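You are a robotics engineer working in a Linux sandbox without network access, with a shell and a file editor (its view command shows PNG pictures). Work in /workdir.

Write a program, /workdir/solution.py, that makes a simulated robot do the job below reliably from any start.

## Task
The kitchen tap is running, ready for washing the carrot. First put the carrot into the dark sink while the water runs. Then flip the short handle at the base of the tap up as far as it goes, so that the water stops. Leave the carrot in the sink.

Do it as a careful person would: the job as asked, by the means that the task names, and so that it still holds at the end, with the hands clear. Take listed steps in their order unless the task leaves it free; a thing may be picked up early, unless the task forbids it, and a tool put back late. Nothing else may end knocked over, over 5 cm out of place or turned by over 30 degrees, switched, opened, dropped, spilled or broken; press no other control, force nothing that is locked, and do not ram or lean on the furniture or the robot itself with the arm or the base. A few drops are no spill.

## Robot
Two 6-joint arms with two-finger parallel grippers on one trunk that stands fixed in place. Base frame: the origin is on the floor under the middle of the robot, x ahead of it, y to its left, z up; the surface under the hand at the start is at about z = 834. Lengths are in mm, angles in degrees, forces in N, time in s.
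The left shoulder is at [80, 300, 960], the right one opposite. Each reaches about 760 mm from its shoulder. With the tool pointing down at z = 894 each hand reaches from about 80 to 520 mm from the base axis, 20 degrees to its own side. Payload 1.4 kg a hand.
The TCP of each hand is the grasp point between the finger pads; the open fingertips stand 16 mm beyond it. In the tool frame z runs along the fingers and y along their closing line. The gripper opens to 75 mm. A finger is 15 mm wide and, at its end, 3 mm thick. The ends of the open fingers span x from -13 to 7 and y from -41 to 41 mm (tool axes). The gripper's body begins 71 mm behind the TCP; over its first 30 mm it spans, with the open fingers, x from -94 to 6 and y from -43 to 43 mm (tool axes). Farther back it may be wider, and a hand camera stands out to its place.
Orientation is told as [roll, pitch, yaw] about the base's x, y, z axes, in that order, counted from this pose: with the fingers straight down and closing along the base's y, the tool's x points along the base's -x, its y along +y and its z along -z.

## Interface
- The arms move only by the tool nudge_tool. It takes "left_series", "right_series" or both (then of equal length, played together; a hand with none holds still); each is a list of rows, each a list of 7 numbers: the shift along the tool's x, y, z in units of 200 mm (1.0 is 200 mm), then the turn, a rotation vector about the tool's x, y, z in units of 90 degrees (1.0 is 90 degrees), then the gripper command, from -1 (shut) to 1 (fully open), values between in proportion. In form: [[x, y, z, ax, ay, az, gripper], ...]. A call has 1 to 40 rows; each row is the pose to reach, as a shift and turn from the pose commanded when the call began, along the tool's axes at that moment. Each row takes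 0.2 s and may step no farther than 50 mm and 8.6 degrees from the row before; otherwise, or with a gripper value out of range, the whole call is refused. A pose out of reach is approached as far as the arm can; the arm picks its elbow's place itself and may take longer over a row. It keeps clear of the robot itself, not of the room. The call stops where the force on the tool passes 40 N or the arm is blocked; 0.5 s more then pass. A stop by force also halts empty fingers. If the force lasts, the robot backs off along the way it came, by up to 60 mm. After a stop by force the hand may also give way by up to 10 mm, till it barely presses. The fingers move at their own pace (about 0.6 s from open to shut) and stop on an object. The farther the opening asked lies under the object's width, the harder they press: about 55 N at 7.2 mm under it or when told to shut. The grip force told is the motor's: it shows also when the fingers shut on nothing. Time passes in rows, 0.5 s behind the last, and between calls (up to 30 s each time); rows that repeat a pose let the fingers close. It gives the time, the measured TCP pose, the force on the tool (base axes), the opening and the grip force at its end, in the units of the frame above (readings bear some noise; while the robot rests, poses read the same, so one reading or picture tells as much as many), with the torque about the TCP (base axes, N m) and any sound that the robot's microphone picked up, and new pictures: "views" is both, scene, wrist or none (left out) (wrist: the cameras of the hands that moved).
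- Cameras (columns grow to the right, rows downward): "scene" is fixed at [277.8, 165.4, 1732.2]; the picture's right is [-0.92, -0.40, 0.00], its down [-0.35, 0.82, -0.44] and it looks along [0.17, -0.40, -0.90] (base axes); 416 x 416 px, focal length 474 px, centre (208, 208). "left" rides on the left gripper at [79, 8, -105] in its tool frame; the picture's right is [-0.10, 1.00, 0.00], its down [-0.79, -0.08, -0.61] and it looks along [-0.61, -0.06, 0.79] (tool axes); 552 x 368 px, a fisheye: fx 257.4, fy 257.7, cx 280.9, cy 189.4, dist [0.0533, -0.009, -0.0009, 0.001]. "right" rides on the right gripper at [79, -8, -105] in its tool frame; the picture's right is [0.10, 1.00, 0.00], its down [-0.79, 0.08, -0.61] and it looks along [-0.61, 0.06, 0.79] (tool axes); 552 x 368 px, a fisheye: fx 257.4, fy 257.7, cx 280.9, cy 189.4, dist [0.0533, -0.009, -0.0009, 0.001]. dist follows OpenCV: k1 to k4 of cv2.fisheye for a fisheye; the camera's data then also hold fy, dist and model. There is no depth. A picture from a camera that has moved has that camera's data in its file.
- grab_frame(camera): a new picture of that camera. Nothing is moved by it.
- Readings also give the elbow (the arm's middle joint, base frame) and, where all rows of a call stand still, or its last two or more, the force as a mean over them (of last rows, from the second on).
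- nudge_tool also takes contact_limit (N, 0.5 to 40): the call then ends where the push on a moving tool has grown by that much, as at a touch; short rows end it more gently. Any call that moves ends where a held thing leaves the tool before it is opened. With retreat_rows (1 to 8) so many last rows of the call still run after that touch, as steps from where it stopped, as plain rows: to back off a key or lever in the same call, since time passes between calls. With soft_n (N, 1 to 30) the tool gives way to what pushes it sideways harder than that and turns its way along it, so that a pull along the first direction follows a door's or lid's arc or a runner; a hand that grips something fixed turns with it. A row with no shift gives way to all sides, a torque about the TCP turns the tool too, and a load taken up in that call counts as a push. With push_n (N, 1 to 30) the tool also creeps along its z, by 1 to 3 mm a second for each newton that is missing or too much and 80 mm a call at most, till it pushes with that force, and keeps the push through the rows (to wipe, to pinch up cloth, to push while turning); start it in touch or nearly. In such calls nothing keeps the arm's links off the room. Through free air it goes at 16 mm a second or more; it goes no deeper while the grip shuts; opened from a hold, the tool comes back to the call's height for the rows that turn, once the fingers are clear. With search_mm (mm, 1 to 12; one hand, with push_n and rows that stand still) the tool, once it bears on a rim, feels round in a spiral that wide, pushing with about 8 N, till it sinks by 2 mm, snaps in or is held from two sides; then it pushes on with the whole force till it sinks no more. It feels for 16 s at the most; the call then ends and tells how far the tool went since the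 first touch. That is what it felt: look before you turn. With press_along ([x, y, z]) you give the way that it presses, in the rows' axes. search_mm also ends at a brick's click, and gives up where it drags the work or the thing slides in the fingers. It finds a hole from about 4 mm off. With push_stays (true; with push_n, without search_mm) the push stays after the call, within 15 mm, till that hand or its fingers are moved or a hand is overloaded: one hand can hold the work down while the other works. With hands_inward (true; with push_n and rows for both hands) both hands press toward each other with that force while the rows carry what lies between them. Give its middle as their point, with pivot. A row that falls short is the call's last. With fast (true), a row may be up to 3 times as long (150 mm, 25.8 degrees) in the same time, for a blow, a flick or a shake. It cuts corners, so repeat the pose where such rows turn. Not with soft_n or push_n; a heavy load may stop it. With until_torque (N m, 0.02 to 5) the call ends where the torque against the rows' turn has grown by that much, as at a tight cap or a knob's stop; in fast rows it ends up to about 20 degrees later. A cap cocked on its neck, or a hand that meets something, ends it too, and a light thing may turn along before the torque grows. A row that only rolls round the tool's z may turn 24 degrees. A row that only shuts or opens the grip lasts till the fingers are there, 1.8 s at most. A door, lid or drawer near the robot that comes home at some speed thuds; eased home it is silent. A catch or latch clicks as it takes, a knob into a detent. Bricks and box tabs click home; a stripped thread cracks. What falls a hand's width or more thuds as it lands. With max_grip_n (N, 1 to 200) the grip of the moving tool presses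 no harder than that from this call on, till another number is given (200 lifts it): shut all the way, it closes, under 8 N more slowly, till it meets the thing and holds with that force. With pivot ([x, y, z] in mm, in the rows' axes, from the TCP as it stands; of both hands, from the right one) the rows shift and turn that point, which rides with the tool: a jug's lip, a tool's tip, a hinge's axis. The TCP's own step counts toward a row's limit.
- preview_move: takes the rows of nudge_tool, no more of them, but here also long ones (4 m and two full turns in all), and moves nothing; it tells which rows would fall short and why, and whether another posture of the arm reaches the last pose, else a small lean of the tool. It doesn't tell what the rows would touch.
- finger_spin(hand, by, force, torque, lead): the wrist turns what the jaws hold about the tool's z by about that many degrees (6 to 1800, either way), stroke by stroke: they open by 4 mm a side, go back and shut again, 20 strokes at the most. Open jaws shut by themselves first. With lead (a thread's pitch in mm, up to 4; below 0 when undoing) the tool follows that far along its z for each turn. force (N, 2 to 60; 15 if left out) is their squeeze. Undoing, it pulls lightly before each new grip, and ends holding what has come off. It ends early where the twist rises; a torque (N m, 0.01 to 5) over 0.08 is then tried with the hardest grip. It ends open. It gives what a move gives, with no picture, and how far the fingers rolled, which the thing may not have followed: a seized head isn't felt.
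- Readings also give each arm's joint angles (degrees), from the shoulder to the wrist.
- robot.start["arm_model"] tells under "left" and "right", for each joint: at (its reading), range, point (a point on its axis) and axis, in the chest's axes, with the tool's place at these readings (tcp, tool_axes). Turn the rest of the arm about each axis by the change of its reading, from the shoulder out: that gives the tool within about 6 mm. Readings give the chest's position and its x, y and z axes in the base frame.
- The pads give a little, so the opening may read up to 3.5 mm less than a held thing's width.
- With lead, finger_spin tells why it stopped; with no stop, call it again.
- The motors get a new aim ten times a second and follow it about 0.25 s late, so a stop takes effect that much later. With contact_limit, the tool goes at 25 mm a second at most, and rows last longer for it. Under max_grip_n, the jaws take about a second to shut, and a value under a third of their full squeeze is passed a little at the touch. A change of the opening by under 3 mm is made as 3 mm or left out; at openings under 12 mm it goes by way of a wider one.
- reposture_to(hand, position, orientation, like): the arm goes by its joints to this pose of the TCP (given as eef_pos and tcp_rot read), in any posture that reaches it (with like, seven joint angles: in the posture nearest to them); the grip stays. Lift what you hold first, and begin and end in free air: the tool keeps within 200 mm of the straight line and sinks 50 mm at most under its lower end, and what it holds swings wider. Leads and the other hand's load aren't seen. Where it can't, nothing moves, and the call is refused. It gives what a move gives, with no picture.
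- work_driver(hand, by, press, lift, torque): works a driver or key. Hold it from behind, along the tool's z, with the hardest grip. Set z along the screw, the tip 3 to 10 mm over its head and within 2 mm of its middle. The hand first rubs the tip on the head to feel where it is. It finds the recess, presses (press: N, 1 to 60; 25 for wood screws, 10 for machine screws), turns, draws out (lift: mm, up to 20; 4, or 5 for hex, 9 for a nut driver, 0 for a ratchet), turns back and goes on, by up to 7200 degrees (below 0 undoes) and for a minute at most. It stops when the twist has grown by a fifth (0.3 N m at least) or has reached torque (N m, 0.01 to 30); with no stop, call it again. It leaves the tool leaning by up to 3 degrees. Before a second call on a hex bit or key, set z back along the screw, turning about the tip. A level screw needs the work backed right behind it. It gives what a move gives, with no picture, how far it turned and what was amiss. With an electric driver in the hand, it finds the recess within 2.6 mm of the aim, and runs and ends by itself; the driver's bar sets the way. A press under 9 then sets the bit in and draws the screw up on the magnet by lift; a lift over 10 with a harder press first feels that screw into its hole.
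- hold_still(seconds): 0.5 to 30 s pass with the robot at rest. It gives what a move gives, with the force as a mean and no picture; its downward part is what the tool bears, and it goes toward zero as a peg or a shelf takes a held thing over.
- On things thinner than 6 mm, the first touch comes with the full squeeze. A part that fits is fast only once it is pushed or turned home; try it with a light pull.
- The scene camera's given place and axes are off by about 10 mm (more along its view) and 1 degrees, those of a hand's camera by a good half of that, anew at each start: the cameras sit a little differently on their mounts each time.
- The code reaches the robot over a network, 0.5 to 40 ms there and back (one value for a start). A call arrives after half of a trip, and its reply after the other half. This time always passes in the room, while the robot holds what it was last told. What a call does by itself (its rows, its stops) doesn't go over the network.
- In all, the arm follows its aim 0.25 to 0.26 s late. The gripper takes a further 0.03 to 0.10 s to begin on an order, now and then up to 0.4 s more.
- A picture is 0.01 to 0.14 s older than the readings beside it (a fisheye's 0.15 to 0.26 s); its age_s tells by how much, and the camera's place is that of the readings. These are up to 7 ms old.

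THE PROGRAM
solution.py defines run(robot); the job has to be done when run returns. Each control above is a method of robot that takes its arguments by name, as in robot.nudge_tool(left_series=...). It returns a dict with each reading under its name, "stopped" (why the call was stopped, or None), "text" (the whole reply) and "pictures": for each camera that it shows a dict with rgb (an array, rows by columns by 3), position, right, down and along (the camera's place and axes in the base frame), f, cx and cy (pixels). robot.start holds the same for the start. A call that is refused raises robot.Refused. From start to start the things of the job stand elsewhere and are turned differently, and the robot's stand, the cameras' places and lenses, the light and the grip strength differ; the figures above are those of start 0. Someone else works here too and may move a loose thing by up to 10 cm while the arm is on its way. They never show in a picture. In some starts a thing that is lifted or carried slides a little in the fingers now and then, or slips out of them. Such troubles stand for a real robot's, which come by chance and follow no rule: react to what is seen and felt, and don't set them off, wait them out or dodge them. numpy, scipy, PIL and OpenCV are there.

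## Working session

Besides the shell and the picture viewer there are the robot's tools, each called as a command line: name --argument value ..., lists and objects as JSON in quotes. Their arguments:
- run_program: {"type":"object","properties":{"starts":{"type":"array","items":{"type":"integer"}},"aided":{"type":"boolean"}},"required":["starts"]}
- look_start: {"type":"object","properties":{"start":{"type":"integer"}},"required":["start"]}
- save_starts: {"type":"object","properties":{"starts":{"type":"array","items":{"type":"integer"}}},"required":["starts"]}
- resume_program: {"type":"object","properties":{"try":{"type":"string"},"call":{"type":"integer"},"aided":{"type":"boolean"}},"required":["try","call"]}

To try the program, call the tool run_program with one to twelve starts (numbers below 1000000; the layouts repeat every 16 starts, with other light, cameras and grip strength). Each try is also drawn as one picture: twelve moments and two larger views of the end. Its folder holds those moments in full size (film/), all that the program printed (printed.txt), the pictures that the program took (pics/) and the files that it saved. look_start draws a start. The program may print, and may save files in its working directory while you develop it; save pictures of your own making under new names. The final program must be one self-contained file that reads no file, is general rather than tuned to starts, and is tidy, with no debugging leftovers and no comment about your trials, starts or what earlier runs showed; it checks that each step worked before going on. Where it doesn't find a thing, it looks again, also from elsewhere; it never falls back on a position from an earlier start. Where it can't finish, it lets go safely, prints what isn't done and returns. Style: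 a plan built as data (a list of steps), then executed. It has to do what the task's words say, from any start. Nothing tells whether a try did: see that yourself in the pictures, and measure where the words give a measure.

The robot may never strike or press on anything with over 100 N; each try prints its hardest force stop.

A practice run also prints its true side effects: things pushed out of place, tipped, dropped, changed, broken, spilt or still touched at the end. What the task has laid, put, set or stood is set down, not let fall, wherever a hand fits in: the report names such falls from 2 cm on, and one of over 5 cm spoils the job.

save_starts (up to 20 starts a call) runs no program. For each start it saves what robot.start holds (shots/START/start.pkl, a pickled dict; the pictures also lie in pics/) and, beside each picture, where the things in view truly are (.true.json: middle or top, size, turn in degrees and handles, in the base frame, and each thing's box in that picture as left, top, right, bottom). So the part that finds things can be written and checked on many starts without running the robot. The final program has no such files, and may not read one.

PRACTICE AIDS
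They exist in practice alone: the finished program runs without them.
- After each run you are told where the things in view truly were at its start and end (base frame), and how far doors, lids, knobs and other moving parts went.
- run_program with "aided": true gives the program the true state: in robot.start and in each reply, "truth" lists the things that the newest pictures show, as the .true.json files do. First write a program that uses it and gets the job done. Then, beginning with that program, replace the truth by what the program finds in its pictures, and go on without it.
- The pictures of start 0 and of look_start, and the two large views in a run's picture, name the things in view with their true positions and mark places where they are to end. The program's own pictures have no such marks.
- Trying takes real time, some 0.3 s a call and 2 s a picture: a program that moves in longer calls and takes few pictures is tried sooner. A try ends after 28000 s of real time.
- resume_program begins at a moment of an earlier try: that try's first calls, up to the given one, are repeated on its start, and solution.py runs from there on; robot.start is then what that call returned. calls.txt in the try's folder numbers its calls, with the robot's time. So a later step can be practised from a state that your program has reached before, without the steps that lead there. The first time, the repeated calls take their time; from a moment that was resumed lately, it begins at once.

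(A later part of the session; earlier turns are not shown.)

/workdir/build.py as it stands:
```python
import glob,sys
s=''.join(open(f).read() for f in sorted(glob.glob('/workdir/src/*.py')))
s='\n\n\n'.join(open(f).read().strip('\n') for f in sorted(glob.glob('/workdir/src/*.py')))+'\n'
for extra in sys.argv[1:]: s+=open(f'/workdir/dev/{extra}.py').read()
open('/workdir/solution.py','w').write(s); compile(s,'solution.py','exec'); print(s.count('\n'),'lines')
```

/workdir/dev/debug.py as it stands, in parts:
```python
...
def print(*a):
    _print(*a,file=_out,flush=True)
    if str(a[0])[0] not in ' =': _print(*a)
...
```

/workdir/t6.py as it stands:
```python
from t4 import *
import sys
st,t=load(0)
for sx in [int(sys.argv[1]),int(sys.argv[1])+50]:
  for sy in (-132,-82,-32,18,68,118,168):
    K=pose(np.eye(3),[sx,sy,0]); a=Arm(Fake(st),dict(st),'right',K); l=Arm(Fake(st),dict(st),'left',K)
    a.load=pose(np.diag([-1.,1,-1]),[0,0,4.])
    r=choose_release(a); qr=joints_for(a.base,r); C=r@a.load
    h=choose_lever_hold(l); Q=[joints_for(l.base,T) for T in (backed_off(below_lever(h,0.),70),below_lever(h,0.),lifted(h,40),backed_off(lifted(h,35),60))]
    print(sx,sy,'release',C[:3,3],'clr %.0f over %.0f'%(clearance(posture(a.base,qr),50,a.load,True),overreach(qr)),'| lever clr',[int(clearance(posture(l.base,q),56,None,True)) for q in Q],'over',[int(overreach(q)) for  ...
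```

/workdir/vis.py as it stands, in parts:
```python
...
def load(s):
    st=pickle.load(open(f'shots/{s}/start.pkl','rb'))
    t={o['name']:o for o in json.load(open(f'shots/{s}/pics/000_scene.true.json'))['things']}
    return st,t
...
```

```bash
cd /workdir && (OMP_NUM_THREADS=1 python t6.py 424 > tmp/o1 & OMP_NUM_THREADS=1 python t6.py 524 > tmp/o2; wait; OMP_NUM_THREADS=1 python t6.py 624 > tmp/o3); cat tmp/o1 tmp/o2 tmp/o3 | cut -c1-170; python - <<'E'
import json
for s in range(16):
    t={o['name']:o for o in json.load(open(f'/workdir/shots/{s}/pics/000_scene.true.json'))['things']}
    k=t['sink']['top']; c=t['carrot']['centre']; print(s,k[:2],c[0]-k[0],c[1]-k[1],t['carrot']['yaw'],end=' | ')
E
```

```text
424 -132 release [  2.   73.8 675.3] clr 39 over 0 | lever clr [30, 30, 22, 45] over [0, 0, 0, 0] [-51.  70.  69. -48.  -7.  87.]
424 -82 release [ -4.8  75.  675.3] clr 37 over 0 | lever clr [30, 29, 21, 45] over [0, 0, 0, 0] [-48.  63.  85. -57.  -4.  87.]
424 -32 release [  1.7  73.7 675.3] clr 35 over 0 | lever clr [30, 29, 21, 45] over [0, 0, 0, 0] [-44.  57.  98. -63.   0.  87.]
424 18 release [ -1.6  74.6 675.3] clr 37 over 0 | lever clr [38, 27, 21, 44] over [0, 0, 0, 0] [-39.  52. 108. -67.   5.  87.]
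424 68 release [-26.5 -69.  675.4] clr 34 over 0 | lever clr [48, 26, 20, 42] over [0, 0, 0, 0] [-34.  47. 117. -69.  10.  88.]
424 118 release [-26.5 -69.8 675.4] clr 34 over 0 | lever clr [56, 26, 19, 41] over [0, 0, 0, 0] [-27.  44. 124. -71.  17.  89.]
424 168 release [ -5.7 -41.2 676. ] clr 34 over 0 | lever clr [61, 26, 19, 40] over [0, 0, 0, 0] [-20.  41. 129. -72.  25.  90.]
474 -132 release [ -1.6  74.2 675.3] clr 40 over 0 | lever clr [30, 29, 21, 45] over [0, 0, 0, 0] [-48.  78.  51. -38.  -3.  87.]
474 -82 release [ -2.6  74.2 675.3] clr 39 over 0 | lever clr [30, 29, 21, 45] over [0, 0, 0, 0] [-44.  69.  71. -48.   0.  87.]
474 -32 release [-35.9  64.5 675.3] clr 39 over 0 | lever clr [31, 29, 21, 45] over [0, 0, 0, 0] [-40.  63.  85. -56.   4.  87.]
474 18 release [-41.3  49.8 675.7] clr 40 over 0 | lever clr [31, 29, 21, 45] over [0, 0, 0, 0] [-35.  58.  96. -62.   9.  87.]
474 68 release [-26.6 -69.2 675.4] clr 34 over 0 | lever clr [33, 29, 21, 45] over [0, 0, 0, 0] [-30.  54. 105. -66.  14.  87.]
474 118 release [ -5.5 -41.5 675.9] clr 34 over 0 | lever clr [40, 28, 20, 43] over [0, 0, 0, 0] [-24.  51. 112. -68.  20.  88.]
474 168 release [ -6.4 -22.  679.4] clr 34 over 0 | lever clr [45, 28, 20, 42] over [0, 0, 0, 0] [-18.  48. 117. -69.  27.  89.]
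524 -132 release [  1.7  73.1 675.3] clr 40 over 0 | lever clr [30, 34, 24, 45] over [0, 14, 14, 0] [-44.  96.  14. -18.   0.  87.]
524 -82 release [ -3.4  72.8 675.3] clr 36 over 0 | lever clr [31, 29, 21, 45] over [0, 0, 0, 0] [-41.  78.  51. -37.   4.  87.]
524 -32 release [-42.6  51.7 675.6] clr 40 over 0 | lever clr [31, 29, 21, 45] over [0, 0, 0, 0] [-37.  70.  68. -46.   8.  87.]
524 18 release [-33.7 -67.4 675.6] clr 34 over 0 | lever clr [31, 29, 21, 45] over [0, 0, 0, 0] [-32.  65.  81. -53.  12.  87.]
524 68 release [-11.6 -34.8 676.6] clr 34 over 0 | lever clr [32, 29, 21, 45] over [0, 0, 0, 0] [-27.  60.  90. -58.  17.  87.]
524 118 release [-59.3 -86.7 676.2] clr 30 over 0 | lever clr [32, 29, 21, 45] over [0, 0, 0, 0] [-22.  57.  97. -62.  22.  88.]
524 168 release [-52.2 -82.3 678. ] clr 23 over 0 | lever clr [32, 29, 21, 45] over [0, 0, 0, 0] [-16.  55. 103. -65.  28.  88.]
574 -132 release [-46.1  57.4 675.3] clr 40 over 0 | lever clr [31, 36, 37, 45] over [0, 14, 14, 0] [-41.  96.  14. -17.   3.  87.]
574 -82 release [-46.6 -59.7 675.3] clr 35 over 0 | lever clr [31, 37, 28, 45] over [0, 14, 14, 0] [-38.  96.  14. -17.   7.  87.]
574 -32 release [-54.  -61.8 675.3] clr 35 over 0 | lever clr [31, 30, 21, 45] over [0, 0, 0, 0] [-34.  82.  43. -33.  11.  87.]
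574 18 release [-52.  -75.3 675.3] clr 33 over 0 | lever clr [32, 29, 21, 45] over [0, 0, 0, 0] [-30.  74.  61. -42.  15.  87.]
574 68 release [-48.1 -84.4 675.3] clr 33 over 0 | lever clr [32, 29, 21, 45] over [0, 0, 0, 0] [-25.  68.  72. -48.  19.  88.]
574 118 release [-44.1 -79.4 678. ] clr 30 over 0 | lever clr [32, 29, 21, 45] over [0, 0, 0, 0] [-20.  65.  80. -52.  24.  88.]
574 168 release [-30.5 -84.3 680.3] clr 23 over 0 | lever clr [32, 29, 21, 45] over [0, 0, 0, 0] [-15.  62.  86. -56.  29.  88.]
624 -132 release [-46.7 -55.8 675.3] clr 35 over 0 | lever clr [31, 35, 66, 65] over [14, 14, 14, 14] [-38.  95.  14. -17.   6.  87.]
624 -82 release [-46.6 -58.1 675.3] clr 38 over 0 | lever clr [31, 34, 49, 45] over [0, 14, 14, 9] [-35.  95.  14. -17.  10.  87.]
624 -32 release [-42.2 -69.6 676. ] clr 34 over 0 | lever clr [31, 37, 37, 45] over [0, 14, 14, 0] [-31.  96.  14. -17.  13.  87.]
624 18 release [-35.3 -74.7 677.7] clr 33 over 0 | lever clr [32, 29, 29, 45] over [0, 14, 14, 0] [-27.  96.  14. -17.  17.  87.]
624 68 release [-26.4 -83.9 679.7] clr 31 over 0 | lever clr [31, 28, 21, 45] over [0, 0, 0, 0] [-23.  80.  46. -34.  20.  88.]
624 118 release [-24.3 -79.7 682.4] clr 26 over 0 | lever clr [32, 29, 21, 45] over [0, 0, 0, 0] [-18.  75.  58. -40.  26.  88.]
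624 168 release [ 17.8 -70.7 685.5] clr 19 over 14 | lever clr [32, 29, 21, 45] over [0, 0, 0, 0] [-13.  71.  65. -44.  31.  88.]
674 -132 release [-26.9 -60.6 679.4] clr 33 over 0 | lever clr [31, 35, 58, 54] over [14, 14, 14, 14] [-36.  95.  14. -18.   8.  87.]
674 -82 release [-20.  -70.6 680.7] clr 30 over 0 | lever clr [31, 35, 75, 67] over [14, 14, 14, 14] [-33.  95.  14. -17.  11.  87.]
674 -32 release [-10.3 -91.7 682.3] clr 27 over 0 | lever clr [31, 34, 68, 62] over [14, 14, 14, 14] [-29.  95.  14. -17.  15.  87.]
674 18 release [-12.3 -96.7 683. ] clr 20 over 0 | lever clr [32, 33, 56, 47] over [0, 14, 14, 14] [-25.  95.  14. -17.  19.  88.]
674 68 release [   2.9 -108.3  685.7] clr 12 over 0 | lever clr [32, 34, 47, 45] over [0, 14, 14, 0] [-21.  96.  14. -17.  23.  88.]
674 118 release [ 32.7 -88.1 687.1] clr 6 over 14 | lever clr [32, 32, 41, 45] over [0, 14, 14, 0] [-17.  96.  14. -17.  27.  88.]
674 168 release [ 17.  -92.8 687.6] clr -9 over 14 | lever clr [32, 24, 36, 47] over [0, 0, 14, 0] [-13.  88.  31. -26.  27.  88.]
0 [524.0, -32.0] -68.0 -280.0 162.0 | 1 [574.0, 118.0] -160.0 -322.0 -122.0 | 2 [574.0, 118.0] -172.0 -355.0 -36.0 | 3 [574.0, 118.0] -194.0 -367.0 -42.0 | 4 [574.0, 118.0] -85.0 -326.0 73.0 | 5 [524.0, 68.0] -151.0 -302.0 -33.0 | 6 [524.0, 68.0] -8.0 -284.0 -8.0 | 7 [524.0, 18.0] -81.0 -393.0 -13.0 | 8 [524.0, 68.0] 11.0 -341.0 27.0 | 9 [574.0, 118.0] -43.0 -375.0 159.0 | 10 [524.0, 18.0] -63.0 -350.0 156.0 | 11 [574.0, 118.0] -127.0 -342.0 151.0 | 12 [574.0, 118.0] -65.0 -341.0 -25.0 | 13 [524.0, 68.0] 17.0 -315.0 -86.0 | 14 [524.0, 68.0] -69.0 -309.0 43.0 | 15 [574.0, 118.0] -164.0 -337.0 -20.0 | 
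```

```bash
cd /workdir && python build.py && awk 'length>100{print FILENAME": "FNR}' solution.py; grep -nE "open\(|pickle|truth|debug|TODO|trial|start [0-9]|import " solution.py; python - <<'E'
import ast,re,collections
src=open('solution.py').read(); tree=ast.parse(src)
names=collections.Counter(re.findall(r'[A-Za-z_][A-Za-z_0-9]*',src))
for n in ast.walk(tree):
    if isinstance(n,(ast.FunctionDef,ast.ClassDef)) and names[n.name]<2: print('unused def',n.name)
    if isinstance(n,ast.Name) and isinstance(n.ctx,ast.Store) and names[n.id]<2: print('unused name',n.id)
for f in ast.walk(tree):
    if isinstance(f,ast.FunctionDef):
        st={n.id for n in ast.walk(f) if isinstance(n,ast.Name) and isinstance(n.ctx,ast.Store)}|{a.arg for a in f.args.args}
        ld={n.id for n in ast.walk(f) if isinstance(n,ast.Name) and isinstance(n.ctx,ast.Load)}
        u=st-ld-{'_','self'}
        if u: print(f.name,u)
E
sed -n '/^# -* the steps/,/^def holds_something/p' solution.py; md5sum solution.py
```

```text
1416 lines
7:from collections import Counter, namedtuple
8:from functools import partial
10:import cv2
11:import numpy as np
12:from scipy.ndimage import map_coordinates
13:from scipy.spatial.transform import Rotation
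unused def run
# ---------------------------------------------------------------- the steps

GRIP_FORCE = 45.0       # N
FAINTEST_STREAM = 0.3   # the least stream_brightness that counts as running water

# Poses of the tool in the kitchen frame: with a light ground behind the fingers,
# with a view of counter and basin, and with a view of the tap.
FINGER_VIEWS = {'right': [((-268, -200, 900), aimed(0, 0)), ((-268, -100, 900), aimed(0, 0)),
                          ((-100, -40, 980), aimed(0, 45))],
                'left': [((-268, 150, 900), aimed(0, 0)), ((-268, 50, 900), aimed(0, 0)),
                         ((-50, 80, 980), aimed(-30, 45))]}
CARROT_VIEWS = [((-190, -280, 1000), aimed(0, 15)), ((-70, -190, 960), aimed(80, 10)),
                ((-70, -20, 900), aimed(-70, 0)), ((-290, -300, 980), aimed(0, 0)),
                ((-80, -330, 1010), aimed(0, 15)), ((-240, -120, 1020), aimed(20, 10))]
TAP_VIEWS = {'right': [((-190, -20, 1000), aimed(0, 30)), ((-130, 20, 980), aimed(-10, 35))],
             'left': [((-50, 80, 980), aimed(-30, 45)), ((-130, 130, 1000), aimed(-30, 20)),
                      ((-190, 60, 1020), aimed(-10, 25))]}
# Where a hand waits, counted from its arm's base.
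PARKING = {'right': np.array([160.0, 50.0, 20.0]), 'left': np.array([160.0, 0.0, 20.0])}


class Job:
    """What the steps share."""

    def __init__(self, robot):
        self.robot, self.readings = robot, dict(robot.start)
        self.arms, self.scene_camera = {}, None
        self.carrot = self.grasp = self.release = None
        self.grasp_margin, self.regrips = 20.0, 0
        self.lift = self.running = self.hold = None


def find_the_sink(job):
    """Should the hands hide the sink, they are raised and drawn back for the next look."""
    found = find_kitchen(grab_view(job.robot, 'scene'))
    if not found:
        rows = [[0, 0, -0.1, 0, 0, 0, 1], [0.1, 0, -0.1, 0, 0, 0, 1], [0.2, 0, -0.1, 0, 0, 0, 1]]
        job.readings.update(job.robot.nudge_tool(left_series=rows, right_series=rows))
        raise Trouble('the scene camera does not show the sink')
    kitchen, job.scene_camera = found
    job.arms = {side: Arm(job.robot, job.readings, side, kitchen) for side in SWING_AXIS}


def raise_the_hands(job):
    """Up from the counter, and a little toward the sink, away from what stands beside it."""
    for arm in job.arms.values():
        if not arm.glide(shifted(arm.tool, 35 * Z - 25 * np.sign(arm.base[1]) * Y)):
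            raise Trouble(f'the {arm.side} hand is held up')


def park(job, side):
    arm = job.arms[side]
    arm.go_near(arm.base + PARKING[side], aimed(0, 10))


def calibrate(job, side):
    arm = job.arms[side]
    for position, axes in FINGER_VIEWS[side]:
        arm.go_near(position, axes)
        if arm.calibrate():
            return
    print(f'The {side} camera does not show its fingers clearly; its given place has to do.')


def survey(arm, viewpoints):
    """Goes from viewpoint to viewpoint; yields each picture in which the kitchen is recognised."""
    for position, axes in viewpoints:
        arm.go_near(position, axes)
        view = arm.look()
        if arm.localise(view):
            yield view


def search_for_the_carrot(job):
    """With the hand's camera from one viewpoint after another, and last with the scene camera."""
    arm = job.arms['right']
    for view in survey(arm, CARROT_VIEWS):
        carrot = find_carrot(view, arm.camera)
        if carrot:
            return carrot
    park(job, 'right')
    carrot = find_carrot(grab_view(job.robot, 'scene'), job.scene_camera)
    if not carrot:
        raise Trouble('no camera shows the carrot')
    return carrot


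def in_the_sink(carrot):
    return carrot.centre[2] < COUNTER_Z


def find_the_carrot(job):
    job.carrot = search_for_the_carrot(job)
    if found_in_the_sink(job):
        print('The carrot has come to lie in the sink, and is left there.')


def found_in_the_sink(job):
    return in_the_sink(job.carrot)


def line_up_with_the_carrot(job):
    """Ends with the open hand just over the carrot, as the newest picture shows it."""
    arm, seen_from_here = job.arms['right'], False
    for _ in range(6):
        job.grasp, opening = choose_grasp(arm, job.carrot, job.grasp_margin)
        hover = backed_off(job.grasp, STANDOFF)
        if opening != arm.asked_opening:
            arm.set_opening(opening)
        distance, angle = gap_between(arm.tool, hover)
        if seen_from_here and distance < 15 and angle < 8:
            arm.glide(hover)
            return
        arm.travel(hover, margin=30)
        view, seen_from_here = arm.look(), True
        arm.localise(view)
        job.carrot = job.carrot if view.overexposed else find_carrot(view, arm.camera)
        if not job.carrot:
            raise Trouble('the carrot is no longer where it was seen')
    raise Trouble('the hand does not come to rest over the carrot')


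def holds_something(arm):
a3e9f872249ace6c91e9a9844a17a621  solution.py
```

```bash
cd /workdir && md5sum solution.py && wc -l solution.py && sed -n 1,80p solution.py
```

```text
a3e9f872249ace6c91e9a9844a17a621  solution.py
1416 solution.py
"""Put the carrot into the sink, then shut the tap by lifting its lever.

Lengths are in mm, angles in degrees. Poses are 4 x 4 matrices. The kitchen
frame has its origin on the floor under the middle of the basin, x toward the
back wall and z up; where it lies for the robot is found in the pictures.
"""
from collections import Counter, namedtuple
from functools import partial

import cv2
import numpy as np
from scipy.ndimage import map_coordinates
from scipy.spatial.transform import Rotation

X, Y, Z = np.eye(3)

# The shape of the sink unit, in the kitchen frame.
COUNTER_Z = 834.0
COUNTER_FRONT, COUNTER_END = -274.0, -419.0
BACK_WALL, FRIDGE_SIDE, FRIDGE_FRONT = 272.0, -442.0, -258.0
SINK_FRAME = (-165.0, 233.0, -248.0, 248.0)
BASIN_HALF = np.array([138.0, 217.0])
BASIN_FLOOR = 661.0
DRAIN, DRAIN_RADIUS = np.array([0.0, 0.0]), 50.0
PLUG = np.array([76.0, -168.0, 676.0])
TAP_FOOT = np.array([191.5, -6.8, 0.0])
TAP_OUT = np.array([-0.696, -0.718, 0.0])      # the way that spout and lever point
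LEVER_AXIS = np.cross(Z, TAP_OUT)
LEVER_PIVOT = TAP_FOOT + 27 * TAP_OUT + 881 * Z
LEVER_LENGTH, LEVER_RADIUS = 94.5, 9.5
LEVER_REST, LEVER_TRAVEL = 3.3, 35.0           # its slope when lowest, and how far it lifts
STREAM = TAP_FOOT + 202 * TAP_OUT
NOZZLE_Z = 955.0

# The carrot's radius along its axis, from its centre of mass toward the thick end.
CARROT_ALONG = np.array([-102.0, -82.0, -57.0, -27.0, 3.0, 41.0])
CARROT_RADIUS = np.array([2.0, 6.0, 9.0, 12.0, 14.5, 16.0])
CARROT_HEIGHT, CARROT_SLOPE = 14.3, 4.0        # of its axis, when it lies on a flat surface

FULL_OPENING = 75.0
FINGERTIP = 16.0


class Trouble(Exception):
    """A step could not be done."""


# ---------------------------------------------------------------- geometry

def unit(v):
    return v / (np.linalg.norm(v, axis=-1, keepdims=True) + 1e-12)


def turn(rotation_vector):
    return Rotation.from_rotvec(rotation_vector, degrees=True).as_matrix()


def turn_vector(matrix):
    return Rotation.from_matrix(matrix).as_rotvec(degrees=True)


def pose(rotation, position):
    rotation, position = np.asarray(rotation), np.asarray(position)
    batch = np.broadcast_shapes(rotation.shape[:-2], position.shape[:-1])
    matrix = np.zeros(batch + (4, 4))
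    matrix[..., :3, :3], matrix[..., :3, 3], matrix[..., 3, 3] = rotation, position, 1
    return matrix


def inverse(matrix):
    return np.linalg.inv(matrix)


def carry(matrix, points):
    """Points (n x 3) as a pose, or each of a batch of poses, places them."""
    return points @ np.swapaxes(matrix[..., :3, :3], -1, -2) + matrix[..., None, :3, 3]


def shifted(matrix, shift):
    return pose(matrix[..., :3, :3], matrix[..., :3, 3] + shift)
```

run_program --starts '[8000,8001,8002,8003,8004,8005,8006,8007,8008,8009,8010,8011]' --aided false

```text
start 8000: the program ran to its end; ended at 120 s after 71 calls; force stops 0; side effects: none; picture: runs/030_start8000/film.png
truly, at the start (base frame, mm): carrot middle [456.0, -312.0, 850.0], turned 162.0 degrees; sink top [524.0, -32.0, 661.0], turned -90.0 degrees; kitchen tap lever middle [672.0, -82.0, 883.0], turned to 35.0 degrees (shut 0.0, open 35.0); laundry soap bottle middle [465.0, 308.0, 916.0], turned -80.0 degrees; air freshener pot middle [485.0, 420.0, 990.0], turned -90.0 degrees; sink plug middle [600.0, -200.0, 676.0], turned -90.0 degrees; pothos plant middle [590.0, 438.0, 1116.0], turned -90.0 degrees; kitchen tap spout middle [648.0, -107.0, 1072.0], turned to 0.0 degrees (shut 0.0, open -45.0)
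truly, at the end (base frame, mm): carrot middle [474.0, 47.0, 677.0], turned -81.0 degrees; sink top [524.0, -32.0, 661.0], turned -90.0 degrees; kitchen tap lever middle [678.0, -77.0, 903.0], turned to 0.0 degrees (shut 0.0, open 35.0); laundry soap bottle middle [465.0, 308.0, 916.0], turned -80.0 degrees; air freshener pot middle [485.0, 420.0, 990.0], turned -90.0 degrees; pothos plant middle [590.0, 438.0, 1116.0], turned -90.0 degrees
truly, parts that move: kitchen tap lever turns from 0 (shut) to 35 (open) degrees: 35 at the start, -0 to 35 on the way, 0 at the end; kitchen tap spout turns from 0 (shut) to -45 (open) degrees: 0 at the start, 0 to 0 on the way, 0 at the end; right sink cabinet door turns from 0 (shut) to 90 (open) degrees: 0 at the start, 0 to 0 on the way, 0 at the end; left sink cabinet door turns from 0 (shut) to 90 (open) degrees: 0 at the start, 0 to 0 on the way, 0 at the end
The carrot lies in the sink and the tap is shut.

start 8001: the program ran to its end; ended at 123 s after 71 calls; force stops 0; side effects: none; picture: runs/030_start8001/film.png
truly, at the start (base frame, mm): carrot middle [414.0, -204.0, 850.0], turned -122.0 degrees; sink top [574.0, 118.0, 661.0], turned -90.0 degrees; kitchen tap lever middle [722.0, 68.0, 883.0], turned to 35.0 degrees (shut 0.0, open 35.0); laundry soap bottle middle [515.0, 458.0, 916.0], turned -80.0 degrees; air freshener pot middle [535.0, 570.0, 990.0], turned -90.0 degrees; sink plug middle [650.0, -50.0, 676.0], turned -90.0 degrees; middle fridge door middle [359.0, -604.0, 834.0], turned to 0.0 degrees (shut 0.0, open 92.0); pothos plant middle [640.0, 588.0, 1116.0], turned -90.0 degrees; kitchen tap spout middle [698.0, 43.0, 1072.0], turned to 0.0 degrees (shut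 0.0, open -45.0); left sink cabinet door middle [329.0, 331.0, 448.0], turned to 0.0 degrees (shut 0.0, open 90.0)
truly, at the end (base frame, mm): carrot middle [535.0, 23.0, 677.0], turned 99.0 degrees; sink top [574.0, 118.0, 661.0], turned -90.0 degrees; kitchen tap lever middle [728.0, 73.0, 903.0], turned to 0.0 degrees (shut 0.0, open 35.0); laundry soap bottle middle [515.0, 458.0, 916.0], turned -80.0 degrees; air freshener pot middle [535.0, 570.0, 990.0], turned -90.0 degrees; middle fridge door middle [359.0, -604.0, 834.0], turned to 0.0 degrees (shut 0.0, open 92.0)
truly, parts that move: kitchen tap lever turns from 0 (shut) to 35 (open) degrees: 35 at the start, -0 to 35 on the way, 0 at the end; middle fridge door turns from 0 (shut) to 92 (open) degrees: 0 at the start, 0 to 0 on the way, 0 at the end; kitchen tap spout turns from 0 (shut) to -45 (open) degrees: 0 at the start, 0 to 0 on the way, 0 at the end; left sink cabinet door turns from 0 (shut) to 90 (open) degrees: 0 at the start, 0 to 0 on the way, 0 at the end; right sink cabinet door turns from 0 (shut) to 90 (open) degrees: 0 at the start, 0 to 0 on the way, 0 at the end
The carrot lies in the sink and the tap is shut.

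start 8002: the program ran to its end; ended at 127 s after 70 calls; force stops 0; side effects: none; picture: runs/030_start8002/film.png
truly, at the start (base frame, mm): carrot middle [402.0, -237.0, 850.0], turned -36.0 degrees; sink top [574.0, 118.0, 661.0], turned -90.0 degrees; kitchen tap lever middle [722.0, 68.0, 883.0], turned to 35.0 degrees (shut 0.0, open 35.0); laundry soap bottle middle [515.0, 458.0, 916.0], turned -80.0 degrees; air freshener pot middle [535.0, 570.0, 990.0], turned -90.0 degrees; sink plug middle [650.0, -50.0, 676.0], turned -90.0 degrees; middle fridge door middle [359.0, -604.0, 834.0], turned to 0.0 degrees (shut 0.0, open 92.0); pothos plant middle [640.0, 588.0, 1116.0], turned -90.0 degrees; kitchen tap spout middle [698.0, 43.0, 1072.0], turned to 0.0 degrees (shut 0.0, open -45.0); umbrella magnet middle [328.0, -494.0, 1228.0], turned -90.0 degrees; left sink cabinet door middle [329.0, 331.0, 448.0], turned to 0.0 degrees (shut 0.0, open 90.0)
truly, at the end (base frame, mm): carrot middle [543.0, 57.0, 677.0], turned 101.0 degrees; sink top [574.0, 118.0, 661.0], turned -90.0 degrees; kitchen tap lever middle [728.0, 73.0, 903.0], turned to 0.0 degrees (shut 0.0, open 35.0); laundry soap bottle middle [515.0, 458.0, 916.0], turned -80.0 degrees; umbrella magnet middle [328.0, -494.0, 1228.0], turned -90.0 degrees; air freshener pot middle [535.0, 570.0, 990.0], turned -90.0 degrees; middle fridge door middle [359.0, -604.0, 834.0], turned to 0.0 degrees (shut 0.0, open 92.0)
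truly, parts that move: kitchen tap lever turns from 0 (shut) to 35 (open) degrees: 35 at the start, -0 to 35 on the way, 0 at the end; middle fridge door turns from 0 (shut) to 92 (open) degrees: 0 at the start, 0 to 0 on the way, 0 at the end; kitchen tap spout turns from 0 (shut) to -45 (open) degrees: 0 at the start, 0 to 0 on the way, 0 at the end; left sink cabinet door turns from 0 (shut) to 90 (open) degrees: 0 at the start, 0 to 0 on the way, 0 at the end; right sink cabinet door turns from 0 (shut) to 90 (open) degrees: 0 at the start, 0 to 0 on the way, 0 at the end
The carrot lies in the sink and the tap is shut.

start 8003: the program ran to its end; ended at 125 s after 69 calls; force stops 0; side effects: none; picture: runs/030_start8003/film.png
truly, at the start (base frame, mm): carrot middle [380.0, -249.0, 850.0], turned -42.0 degrees; sink top [574.0, 118.0, 661.0], turned -90.0 degrees; kitchen tap lever middle [722.0, 68.0, 883.0], turned to 35.0 degrees (shut 0.0, open 35.0); laundry soap bottle middle [515.0, 458.0, 916.0], turned -80.0 degrees; air freshener pot middle [535.0, 570.0, 990.0], turned -90.0 degrees; sink plug middle [650.0, -50.0, 676.0], turned -90.0 degrees; middle fridge door middle [359.0, -604.0, 834.0], turned to 0.0 degrees (shut 0.0, open 92.0); pothos plant middle [640.0, 588.0, 1116.0], turned -90.0 degrees; kitchen tap spout middle [698.0, 43.0, 1072.0], turned to 0.0 degrees (shut 0.0, open -45.0); left sink cabinet door middle [329.0, 331.0, 448.0], turned to 0.0 degrees (shut 0.0, open 90.0)
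truly, at the end (base frame, mm): carrot middle [542.0, 66.0, 677.0], turned 101.0 degrees; sink top [574.0, 118.0, 661.0], turned -90.0 degrees; kitchen tap lever middle [728.0, 73.0, 903.0], turned to 0.0 degrees (shut 0.0, open 35.0); laundry soap bottle middle [515.0, 458.0, 916.0], turned -80.0 degrees; air freshener pot middle [535.0, 570.0, 990.0], turned -90.0 degrees; middle fridge door middle [359.0, -604.0, 834.0], turned to 0.0 degrees (shut 0.0, open 92.0)
truly, parts that move: kitchen tap lever turns from 0 (shut) to 35 (open) degrees: 35 at the start, -0 to 35 on the way, 0 at the end; middle fridge door turns from 0 (shut) to 92 (open) degrees: 0 at the start, 0 to 0 on the way, 0 at the end; kitchen tap spout turns from 0 (shut) to -45 (open) degrees: 0 at the start, 0 to 0 on the way, 0 at the end; left sink cabinet door turns from 0 (shut) to 90 (open) degrees: 0 at the start, 0 to 0 on the way, 0 at the end; right sink cabinet door turns from 0 (shut) to 90 (open) degrees: 0 at the start, 0 to 0 on the way, 0 at the end
The carrot lies in the sink and the tap is shut.

start 8004: the program ran to its end; ended at 126 s after 70 calls; force stops 0; side effects: none; picture: runs/030_start8004/film.png
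truly, at the start (base frame, mm): carrot middle [489.0, -208.0, 850.0], turned 73.0 degrees; sink top [574.0, 118.0, 661.0], turned -90.0 degrees; kitchen tap lever middle [722.0, 68.0, 883.0], turned to 35.0 degrees (shut 0.0, open 35.0); laundry soap bottle middle [515.0, 458.0, 916.0], turned -80.0 degrees; air freshener pot middle [535.0, 570.0, 990.0], turned -90.0 degrees; sink plug middle [650.0, -50.0, 676.0], turned -90.0 degrees; middle fridge door middle [359.0, -604.0, 834.0], turned to 0.0 degrees (shut 0.0, open 92.0); pothos plant middle [640.0, 588.0, 1116.0], turned -90.0 degrees; kitchen tap spout middle [698.0, 43.0, 1072.0], turned to 0.0 degrees (shut 0.0, open -45.0); left sink cabinet door middle [329.0, 331.0, 448.0], turned to 0.0 degrees (shut 0.0, open 90.0)
truly, at the end (base frame, mm): carrot middle [531.0, 54.0, 677.0], turned -78.0 degrees; sink top [574.0, 118.0, 661.0], turned -90.0 degrees; kitchen tap lever middle [728.0, 73.0, 903.0], turned to 0.0 degrees (shut 0.0, open 35.0); laundry soap bottle middle [515.0, 458.0, 916.0], turned -80.0 degrees; air freshener pot middle [535.0, 570.0, 990.0], turned -90.0 degrees; middle fridge door middle [359.0, -604.0, 834.0], turned to 0.0 degrees (shut 0.0, open 92.0)
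truly, parts that move: kitchen tap lever turns from 0 (shut) to 35 (open) degrees: 35 at the start, -0 to 35 on the way, 0 at the end; middle fridge door turns from 0 (shut) to 92 (open) degrees: 0 at the start, 0 to 0 on the way, 0 at the end; kitchen tap spout turns from 0 (shut) to -45 (open) degrees: 0 at the start, 0 to 0 on the way, 0 at the end; left sink cabinet door turns from 0 (shut) to 90 (open) degrees: 0 at the start, 0 to 0 on the way, 0 at the end
The carrot lies in the sink and the tap is shut.

start 8005: the program ran to its end; ended at 120 s after 69 calls; force stops 0; side effects: none; picture: runs/030_start8005/film.png
truly, at the start (base frame, mm): carrot middle [373.0, -234.0, 850.0], turned -33.0 degrees; sink top [524.0, 68.0, 661.0], turned -90.0 degrees; kitchen tap lever middle [672.0, 18.0, 883.0], turned to 35.0 degrees (shut 0.0, open 35.0); laundry soap bottle middle [465.0, 408.0, 916.0], turned -80.0 degrees; air freshener pot middle [485.0, 520.0, 990.0], turned -90.0 degrees; middle fridge door middle [309.0, -654.0, 834.0], turned to 0.0 degrees (shut 0.0, open 92.0); pothos plant middle [590.0, 538.0, 1116.0], turned -90.0 degrees; sink plug middle [600.0, -100.0, 676.0], turned -90.0 degrees; kitchen tap spout middle [648.0, -7.0, 1072.0], turned to 0.0 degrees (shut 0.0, open -45.0)
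truly, at the end (base frame, mm): carrot middle [500.0, 44.0, 677.0], turned -61.0 degrees; sink top [524.0, 68.0, 661.0], turned -90.0 degrees; kitchen tap lever middle [678.0, 23.0, 903.0], turned to 0.0 degrees (shut 0.0, open 35.0); laundry soap bottle middle [465.0, 408.0, 916.0], turned -80.0 degrees; air freshener pot middle [485.0, 520.0, 990.0], turned -90.0 degrees; middle fridge door middle [309.0, -654.0, 834.0], turned to 0.0 degrees (shut 0.0, open 92.0)
truly, parts that move: kitchen tap lever turns from 0 (shut) to 35 (open) degrees: 35 at the start, -0 to 35 on the way, 0 at the end; middle fridge door turns from 0 (shut) to 92 (open) degrees: 0 at the start, 0 to 0 on the way, 0 at the end; kitchen tap spout turns from 0 (shut) to -45 (open) degrees: 0 at the start, 0 to 0 on the way, -0 at the end; chiller drawer slides from 0 (shut) to 271 (open) mm: 0 at the start, 0 to 0 on the way, 0 at the end
The carrot lies in the sink and the tap is shut.

start 8006: the program ran to its end; ended at 122 s after 71 calls; force stops 0; side effects: none; picture: runs/030_start8006/film.png
truly, at the start (base frame, mm): carrot middle [516.0, -216.0, 850.0], turned -8.0 degrees; sink top [524.0, 68.0, 661.0], turned -90.0 degrees; kitchen tap lever middle [672.0, 18.0, 883.0], turned to 35.0 degrees (shut 0.0, open 35.0); laundry soap bottle middle [465.0, 408.0, 916.0], turned -80.0 degrees; air freshener pot middle [485.0, 520.0, 990.0], turned -90.0 degrees; middle fridge door middle [309.0, -654.0, 834.0], turned to 0.0 degrees (shut 0.0, open 92.0); pothos plant middle [590.0, 538.0, 1116.0], turned -90.0 degrees; sink plug middle [600.0, -100.0, 676.0], turned -90.0 degrees; kitchen tap spout middle [648.0, -7.0, 1072.0], turned to 0.0 degrees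 (shut 0.0, open -45.0)
truly, at the end (base frame, mm): carrot middle [475.0, 10.0, 677.0], turned 91.0 degrees; sink top [524.0, 68.0, 661.0], turned -90.0 degrees; kitchen tap lever middle [678.0, 23.0, 903.0], turned to 0.0 degrees (shut 0.0, open 35.0); laundry soap bottle middle [465.0, 408.0, 916.0], turned -80.0 degrees; air freshener pot middle [485.0, 520.0, 990.0], turned -90.0 degrees; middle fridge door middle [309.0, -654.0, 834.0], turned to 0.0 degrees (shut 0.0, open 92.0)
truly, parts that move: kitchen tap lever turns from 0 (shut) to 35 (open) degrees: 35 at the start, -0 to 35 on the way, 0 at the end; middle fridge door turns from 0 (shut) to 92 (open) degrees: 0 at the start, 0 to 0 on the way, 0 at the end; kitchen tap spout turns from 0 (shut) to -45 (open) degrees: 0 at the start, 0 to 0 on the way, 0 at the end; right sink cabinet door turns from 0 (shut) to 90 (open) degrees: 0 at the start, 0 to 0 on the way, 0 at the end; left sink cabinet door turns from 0 (shut) to 90 (open) degrees: 0 at the start, 0 to 0 on the way, 0 at the end
The carrot lies in the sink and the tap is shut.

start 8007: the program ran to its end; ended at 120 s after 70 calls; force stops 0; side effects: none; picture: runs/030_start8007/film.png
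truly, at the start (base frame, mm): carrot middle [443.0, -375.0, 850.0], turned -13.0 degrees; sink top [524.0, 18.0, 661.0], turned -90.0 degrees; kitchen tap lever middle [672.0, -32.0, 883.0], turned to 35.0 degrees (shut 0.0, open 35.0); laundry soap bottle middle [465.0, 358.0, 916.0], turned -80.0 degrees; air freshener pot middle [485.0, 470.0, 990.0], turned -90.0 degrees; sink plug middle [600.0, -150.0, 676.0], turned -90.0 degrees; pothos plant middle [590.0, 488.0, 1116.0], turned -90.0 degrees; kitchen tap spout middle [648.0, -57.0, 1072.0], turned to 0.0 degrees (shut 0.0, open -45.0); middle fridge door middle [309.0, -704.0, 834.0], turned to 0.0 degrees (shut 0.0, open 92.0); chiller drawer middle [493.0, -689.0, 750.0], slid to 0.0 (shut 0.0, open 271.0); left sink cabinet door middle [279.0, 231.0, 448.0], turned to 0.0 degrees (shut 0.0, open 90.0)
truly, at the end (base frame, mm): carrot middle [508.0, -80.0, 677.0], turned 68.0 degrees; sink top [524.0, 18.0, 661.0], turned -90.0 degrees; kitchen tap lever middle [678.0, -27.0, 903.0], turned to 0.0 degrees (shut 0.0, open 35.0); laundry soap bottle middle [465.0, 358.0, 916.0], turned -80.0 degrees; air freshener pot middle [485.0, 470.0, 990.0], turned -90.0 degrees; pothos plant middle [590.0, 488.0, 1116.0], turned -90.0 degrees
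truly, parts that move: kitchen tap lever turns from 0 (shut) to 35 (open) degrees: 35 at the start, -0 to 35 on the way, 0 at the end; kitchen tap spout turns from 0 (shut) to -45 (open) degrees: 0 at the start, 0 to 0 on the way, 0 at the end; middle fridge door turns from 0 (shut) to 92 (open) degrees: 0 at the start, 0 to 0 on the way, 0 at the end; chiller drawer slides from 0 (shut) to 271 (open) mm: 0 at the start, 0 to 0 on the way, 0 at the end; left sink cabinet door turns from 0 (shut) to 90 (open) degrees: 0 at the start, 0 to 0 on the way, 0 at the end; right sink cabinet door turns from 0 (shut) to 90 (open) degrees: 0 at the start, 0 to 0 on the way, 0 at the end
The carrot lies in the sink and the tap is shut.

start 8008: the program ran to its end; ended at 128 s after 74 calls; force stops 0; side effects: none; picture: runs/030_start8008/film.png
truly, at the start (base frame, mm): carrot middle [535.0, -273.0, 850.0], turned 27.0 degrees; sink top [524.0, 68.0, 661.0], turned -90.0 degrees; kitchen tap lever middle [672.0, 18.0, 883.0], turned to 35.0 degrees (shut 0.0, open 35.0); laundry soap bottle middle [465.0, 408.0, 916.0], turned -80.0 degrees; air freshener pot middle [485.0, 520.0, 990.0], turned -90.0 degrees; pothos plant middle [590.0, 538.0, 1116.0], turned -90.0 degrees; middle fridge door middle [309.0, -654.0, 834.0], turned to 0.0 degrees (shut 0.0, open 92.0); sink plug middle [600.0, -100.0, 676.0], turned -90.0 degrees; kitchen tap spout middle [648.0, -7.0, 1072.0], turned to 0.0 degrees (shut 0.0, open -45.0)
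truly, at the end (base frame, mm): carrot middle [469.0, -12.0, 677.0], turned -83.0 degrees; sink top [524.0, 68.0, 661.0], turned -90.0 degrees; kitchen tap lever middle [678.0, 23.0, 903.0], turned to 0.0 degrees (shut 0.0, open 35.0); laundry soap bottle middle [465.0, 408.0, 916.0], turned -80.0 degrees; air freshener pot middle [485.0, 520.0, 990.0], turned -90.0 degrees; middle fridge door middle [309.0, -654.0, 834.0], turned to 0.0 degrees (shut 0.0, open 92.0)
truly, parts that move: kitchen tap lever turns from 0 (shut) to 35 (open) degrees: 35 at the start, -0 to 35 on the way, 0 at the end; middle fridge door turns from 0 (shut) to 92 (open) degrees: 0 at the start, 0 to 0 on the way, 0 at the end; kitchen tap spout turns from 0 (shut) to -45 (open) degrees: 0 at the start, 0 to 0 on the way, 0 at the end; right sink cabinet door turns from 0 (shut) to 90 (open) degrees: 0 at the start, 0 to 0 on the way, 0 at the end
The carrot lies in the sink and the tap is shut.

start 8009: the program ran to its end; ended at 123 s after 68 calls; force stops 0; side effects: none; picture: runs/030_start8009/film.png
truly, at the start (base frame, mm): carrot middle [531.0, -257.0, 850.0], turned 159.0 degrees; sink top [574.0, 118.0, 661.0], turned -90.0 degrees; kitchen tap lever middle [722.0, 68.0, 883.0], turned to 35.0 degrees (shut 0.0, open 35.0); laundry soap bottle middle [515.0, 458.0, 916.0], turned -80.0 degrees; air freshener pot middle [535.0, 570.0, 990.0], turned -90.0 degrees; sink plug middle [650.0, -50.0, 676.0], turned -90.0 degrees; middle fridge door middle [359.0, -604.0, 834.0], turned to 0.0 degrees (shut 0.0, open 92.0); pothos plant middle [640.0, 588.0, 1116.0], turned -90.0 degrees; kitchen tap spout middle [698.0, 43.0, 1072.0], turned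 to 0.0 degrees (shut 0.0, open -45.0); left sink cabinet door middle [329.0, 331.0, 448.0], turned to 0.0 degrees (shut 0.0, open 90.0)
truly, at the end (base frame, mm): carrot middle [545.0, 158.0, 677.0], turned -101.0 degrees; sink top [574.0, 118.0, 661.0], turned -90.0 degrees; kitchen tap lever middle [728.0, 73.0, 903.0], turned to 0.0 degrees (shut 0.0, open 35.0); laundry soap bottle middle [515.0, 458.0, 916.0], turned -80.0 degrees; air freshener pot middle [535.0, 570.0, 990.0], turned -90.0 degrees; middle fridge door middle [359.0, -604.0, 834.0], turned to 0.0 degrees (shut 0.0, open 92.0)
truly, parts that move: kitchen tap lever turns from 0 (shut) to 35 (open) degrees: 35 at the start, -0 to 35 on the way, 0 at the end; middle fridge door turns from 0 (shut) to 92 (open) degrees: 0 at the start, 0 to 0 on the way, 0 at the end; kitchen tap spout turns from 0 (shut) to -45 (open) degrees: 0 at the start, 0 to 0 on the way, 0 at the end; left sink cabinet door turns from 0 (shut) to 90 (open) degrees: 0 at the start, 0 to 0 on the way, 0 at the end; right sink cabinet door turns from 0 (shut) to 90 (open) degrees: 0 at the start, 0 to 0 on the way, 0 at the end
The carrot lies in the sink and the tap is shut.

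start 8010: the program ran to its end; ended at 118 s after 69 calls; force stops 0; side effects: none; picture: runs/030_start8010/film.png
truly, at the start (base frame, mm): carrot middle [461.0, -332.0, 850.0], turned 156.0 degrees; sink top [524.0, 18.0, 661.0], turned -90.0 degrees; kitchen tap lever middle [672.0, -32.0, 883.0], turned to 35.0 degrees (shut 0.0, open 35.0); laundry soap bottle middle [465.0, 358.0, 916.0], turned -80.0 degrees; air freshener pot middle [485.0, 470.0, 990.0], turned -90.0 degrees; sink plug middle [600.0, -150.0, 676.0], turned -90.0 degrees; pothos plant middle [590.0, 488.0, 1116.0], turned -90.0 degrees; kitchen tap spout middle [648.0, -57.0, 1072.0], turned to 0.0 degrees (shut 0.0, open -45.0); middle fridge door middle [309.0, -704.0, 834.0], turned to 0.0 degrees (shut 0.0, open 92.0); chiller drawer middle [493.0, -689.0, 750.0], slid to 0.0 (shut 0.0, open 271.0); left sink cabinet door middle [279.0, 231.0, 448.0], turned to 0.0 degrees (shut 0.0, open 90.0)
truly, at the end (base frame, mm): carrot middle [465.0, 18.0, 677.0], turned -93.0 degrees; sink top [524.0, 18.0, 661.0], turned -90.0 degrees; kitchen tap lever middle [678.0, -27.0, 903.0], turned to 0.0 degrees (shut 0.0, open 35.0); laundry soap bottle middle [465.0, 358.0, 916.0], turned -80.0 degrees; air freshener pot middle [485.0, 470.0, 990.0], turned -90.0 degrees; pothos plant middle [590.0, 488.0, 1116.0], turned -90.0 degrees
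truly, parts that move: kitchen tap lever turns from 0 (shut) to 35 (open) degrees: 35 at the start, -0 to 35 on the way, 0 at the end; kitchen tap spout turns from 0 (shut) to -45 (open) degrees: 0 at the start, 0 to 0 on the way, 0 at the end; middle fridge door turns from 0 (shut) to 92 (open) degrees: 0 at the start, 0 to 0 on the way, 0 at the end; chiller drawer slides from 0 (shut) to 271 (open) mm: 0 at the start, 0 to 0 on the way, 0 at the end; left sink cabinet door turns from 0 (shut) to 90 (open) degrees: 0 at the start, 0 to 0 on the way, 0 at the end; right sink cabinet door turns from 0 (shut) to 90 (open) degrees: 0 at the start, 0 to 0 on the way, 0 at the end
The carrot lies in the sink and the tap is shut.

start 8011: the program ran to its end; ended at 123 s after 72 calls; force stops 0; side effects: none; picture: runs/030_start8011/film.png
truly, at the start (base frame, mm): carrot middle [447.0, -224.0, 850.0], turned 151.0 degrees; sink top [574.0, 118.0, 661.0], turned -90.0 degrees; kitchen tap lever middle [722.0, 68.0, 883.0], turned to 35.0 degrees (shut 0.0, open 35.0); laundry soap bottle middle [515.0, 458.0, 916.0], turned -80.0 degrees; air freshener pot middle [535.0, 570.0, 990.0], turned -90.0 degrees; sink plug middle [650.0, -50.0, 676.0], turned -90.0 degrees; middle fridge door middle [359.0, -604.0, 834.0], turned to 0.0 degrees (shut 0.0, open 92.0); pothos plant middle [640.0, 588.0, 1116.0], turned -90.0 degrees; kitchen tap spout middle [698.0, 43.0, 1072.0], turned to 0.0 degrees (shut 0.0, open -45.0); left sink cabinet door middle [329.0, 331.0, 448.0], turned to 0.0 degrees (shut 0.0, open 90.0)
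truly, at the end (base frame, mm): carrot middle [543.0, 0.0, 677.0], turned 106.0 degrees; sink top [574.0, 118.0, 661.0], turned -90.0 degrees; kitchen tap lever middle [728.0, 73.0, 903.0], turned to 0.0 degrees (shut 0.0, open 35.0); laundry soap bottle middle [515.0, 458.0, 916.0], turned -80.0 degrees; air freshener pot middle [535.0, 570.0, 990.0], turned -90.0 degrees; middle fridge door middle [359.0, -604.0, 834.0], turned to 0.0 degrees (shut 0.0, open 92.0)
truly, parts that move: kitchen tap lever turns from 0 (shut) to 35 (open) degrees: 35 at the start, -0 to 35 on the way, 0 at the end; middle fridge door turns from 0 (shut) to 92 (open) degrees: 0 at the start, 0 to 0 on the way, 0 at the end; kitchen tap spout turns from 0 (shut) to -45 (open) degrees: 0 at the start, 0 to 0 on the way, 0 at the end; left sink cabinet door turns from 0 (shut) to 90 (open) degrees: 0 at the start, 0 to 0 on the way, 0 at the end; right sink cabinet door turns from 0 (shut) to 90 (open) degrees: 0 at the start, 0 to 0 on the way, 0 at the end
The carrot lies in the sink and the tap is shut.
```

```bash
cd /workdir && md5sum solution.py && ls runs | tail -14 && for d in runs/030_start80*; do echo "$d: $(cat $d/printed.txt | tr '\n' '|')"; done
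```

```text
a3e9f872249ace6c91e9a9844a17a621  solution.py
029_start7014
029_start7015
030_start8000
030_start8001
030_start8002
030_start8003
030_start8004
030_start8005
030_start8006
030_start8007
030_start8008
030_start8009
030_start8010
030_start8011
runs/030_start8000: The carrot lies in the sink and the tap is shut.|
runs/030_start8001: The carrot lies in the sink and the tap is shut.|
runs/030_start8002: The carrot lies in the sink and the tap is shut.|
runs/030_start8003: The carrot lies in the sink and the tap is shut.|
runs/030_start8004: The carrot lies in the sink and the tap is shut.|
runs/030_start8005: The carrot lies in the sink and the tap is shut.|
runs/030_start8006: The carrot lies in the sink and the tap is shut.|
runs/030_start8007: The carrot lies in the sink and the tap is shut.|
runs/030_start8008: The carrot lies in the sink and the tap is shut.|
runs/030_start8009: The carrot lies in the sink and the tap is shut.|
runs/030_start8010: The carrot lies in the sink and the tap is shut.|
runs/030_start8011: The carrot lies in the sink and the tap is shut.|
```

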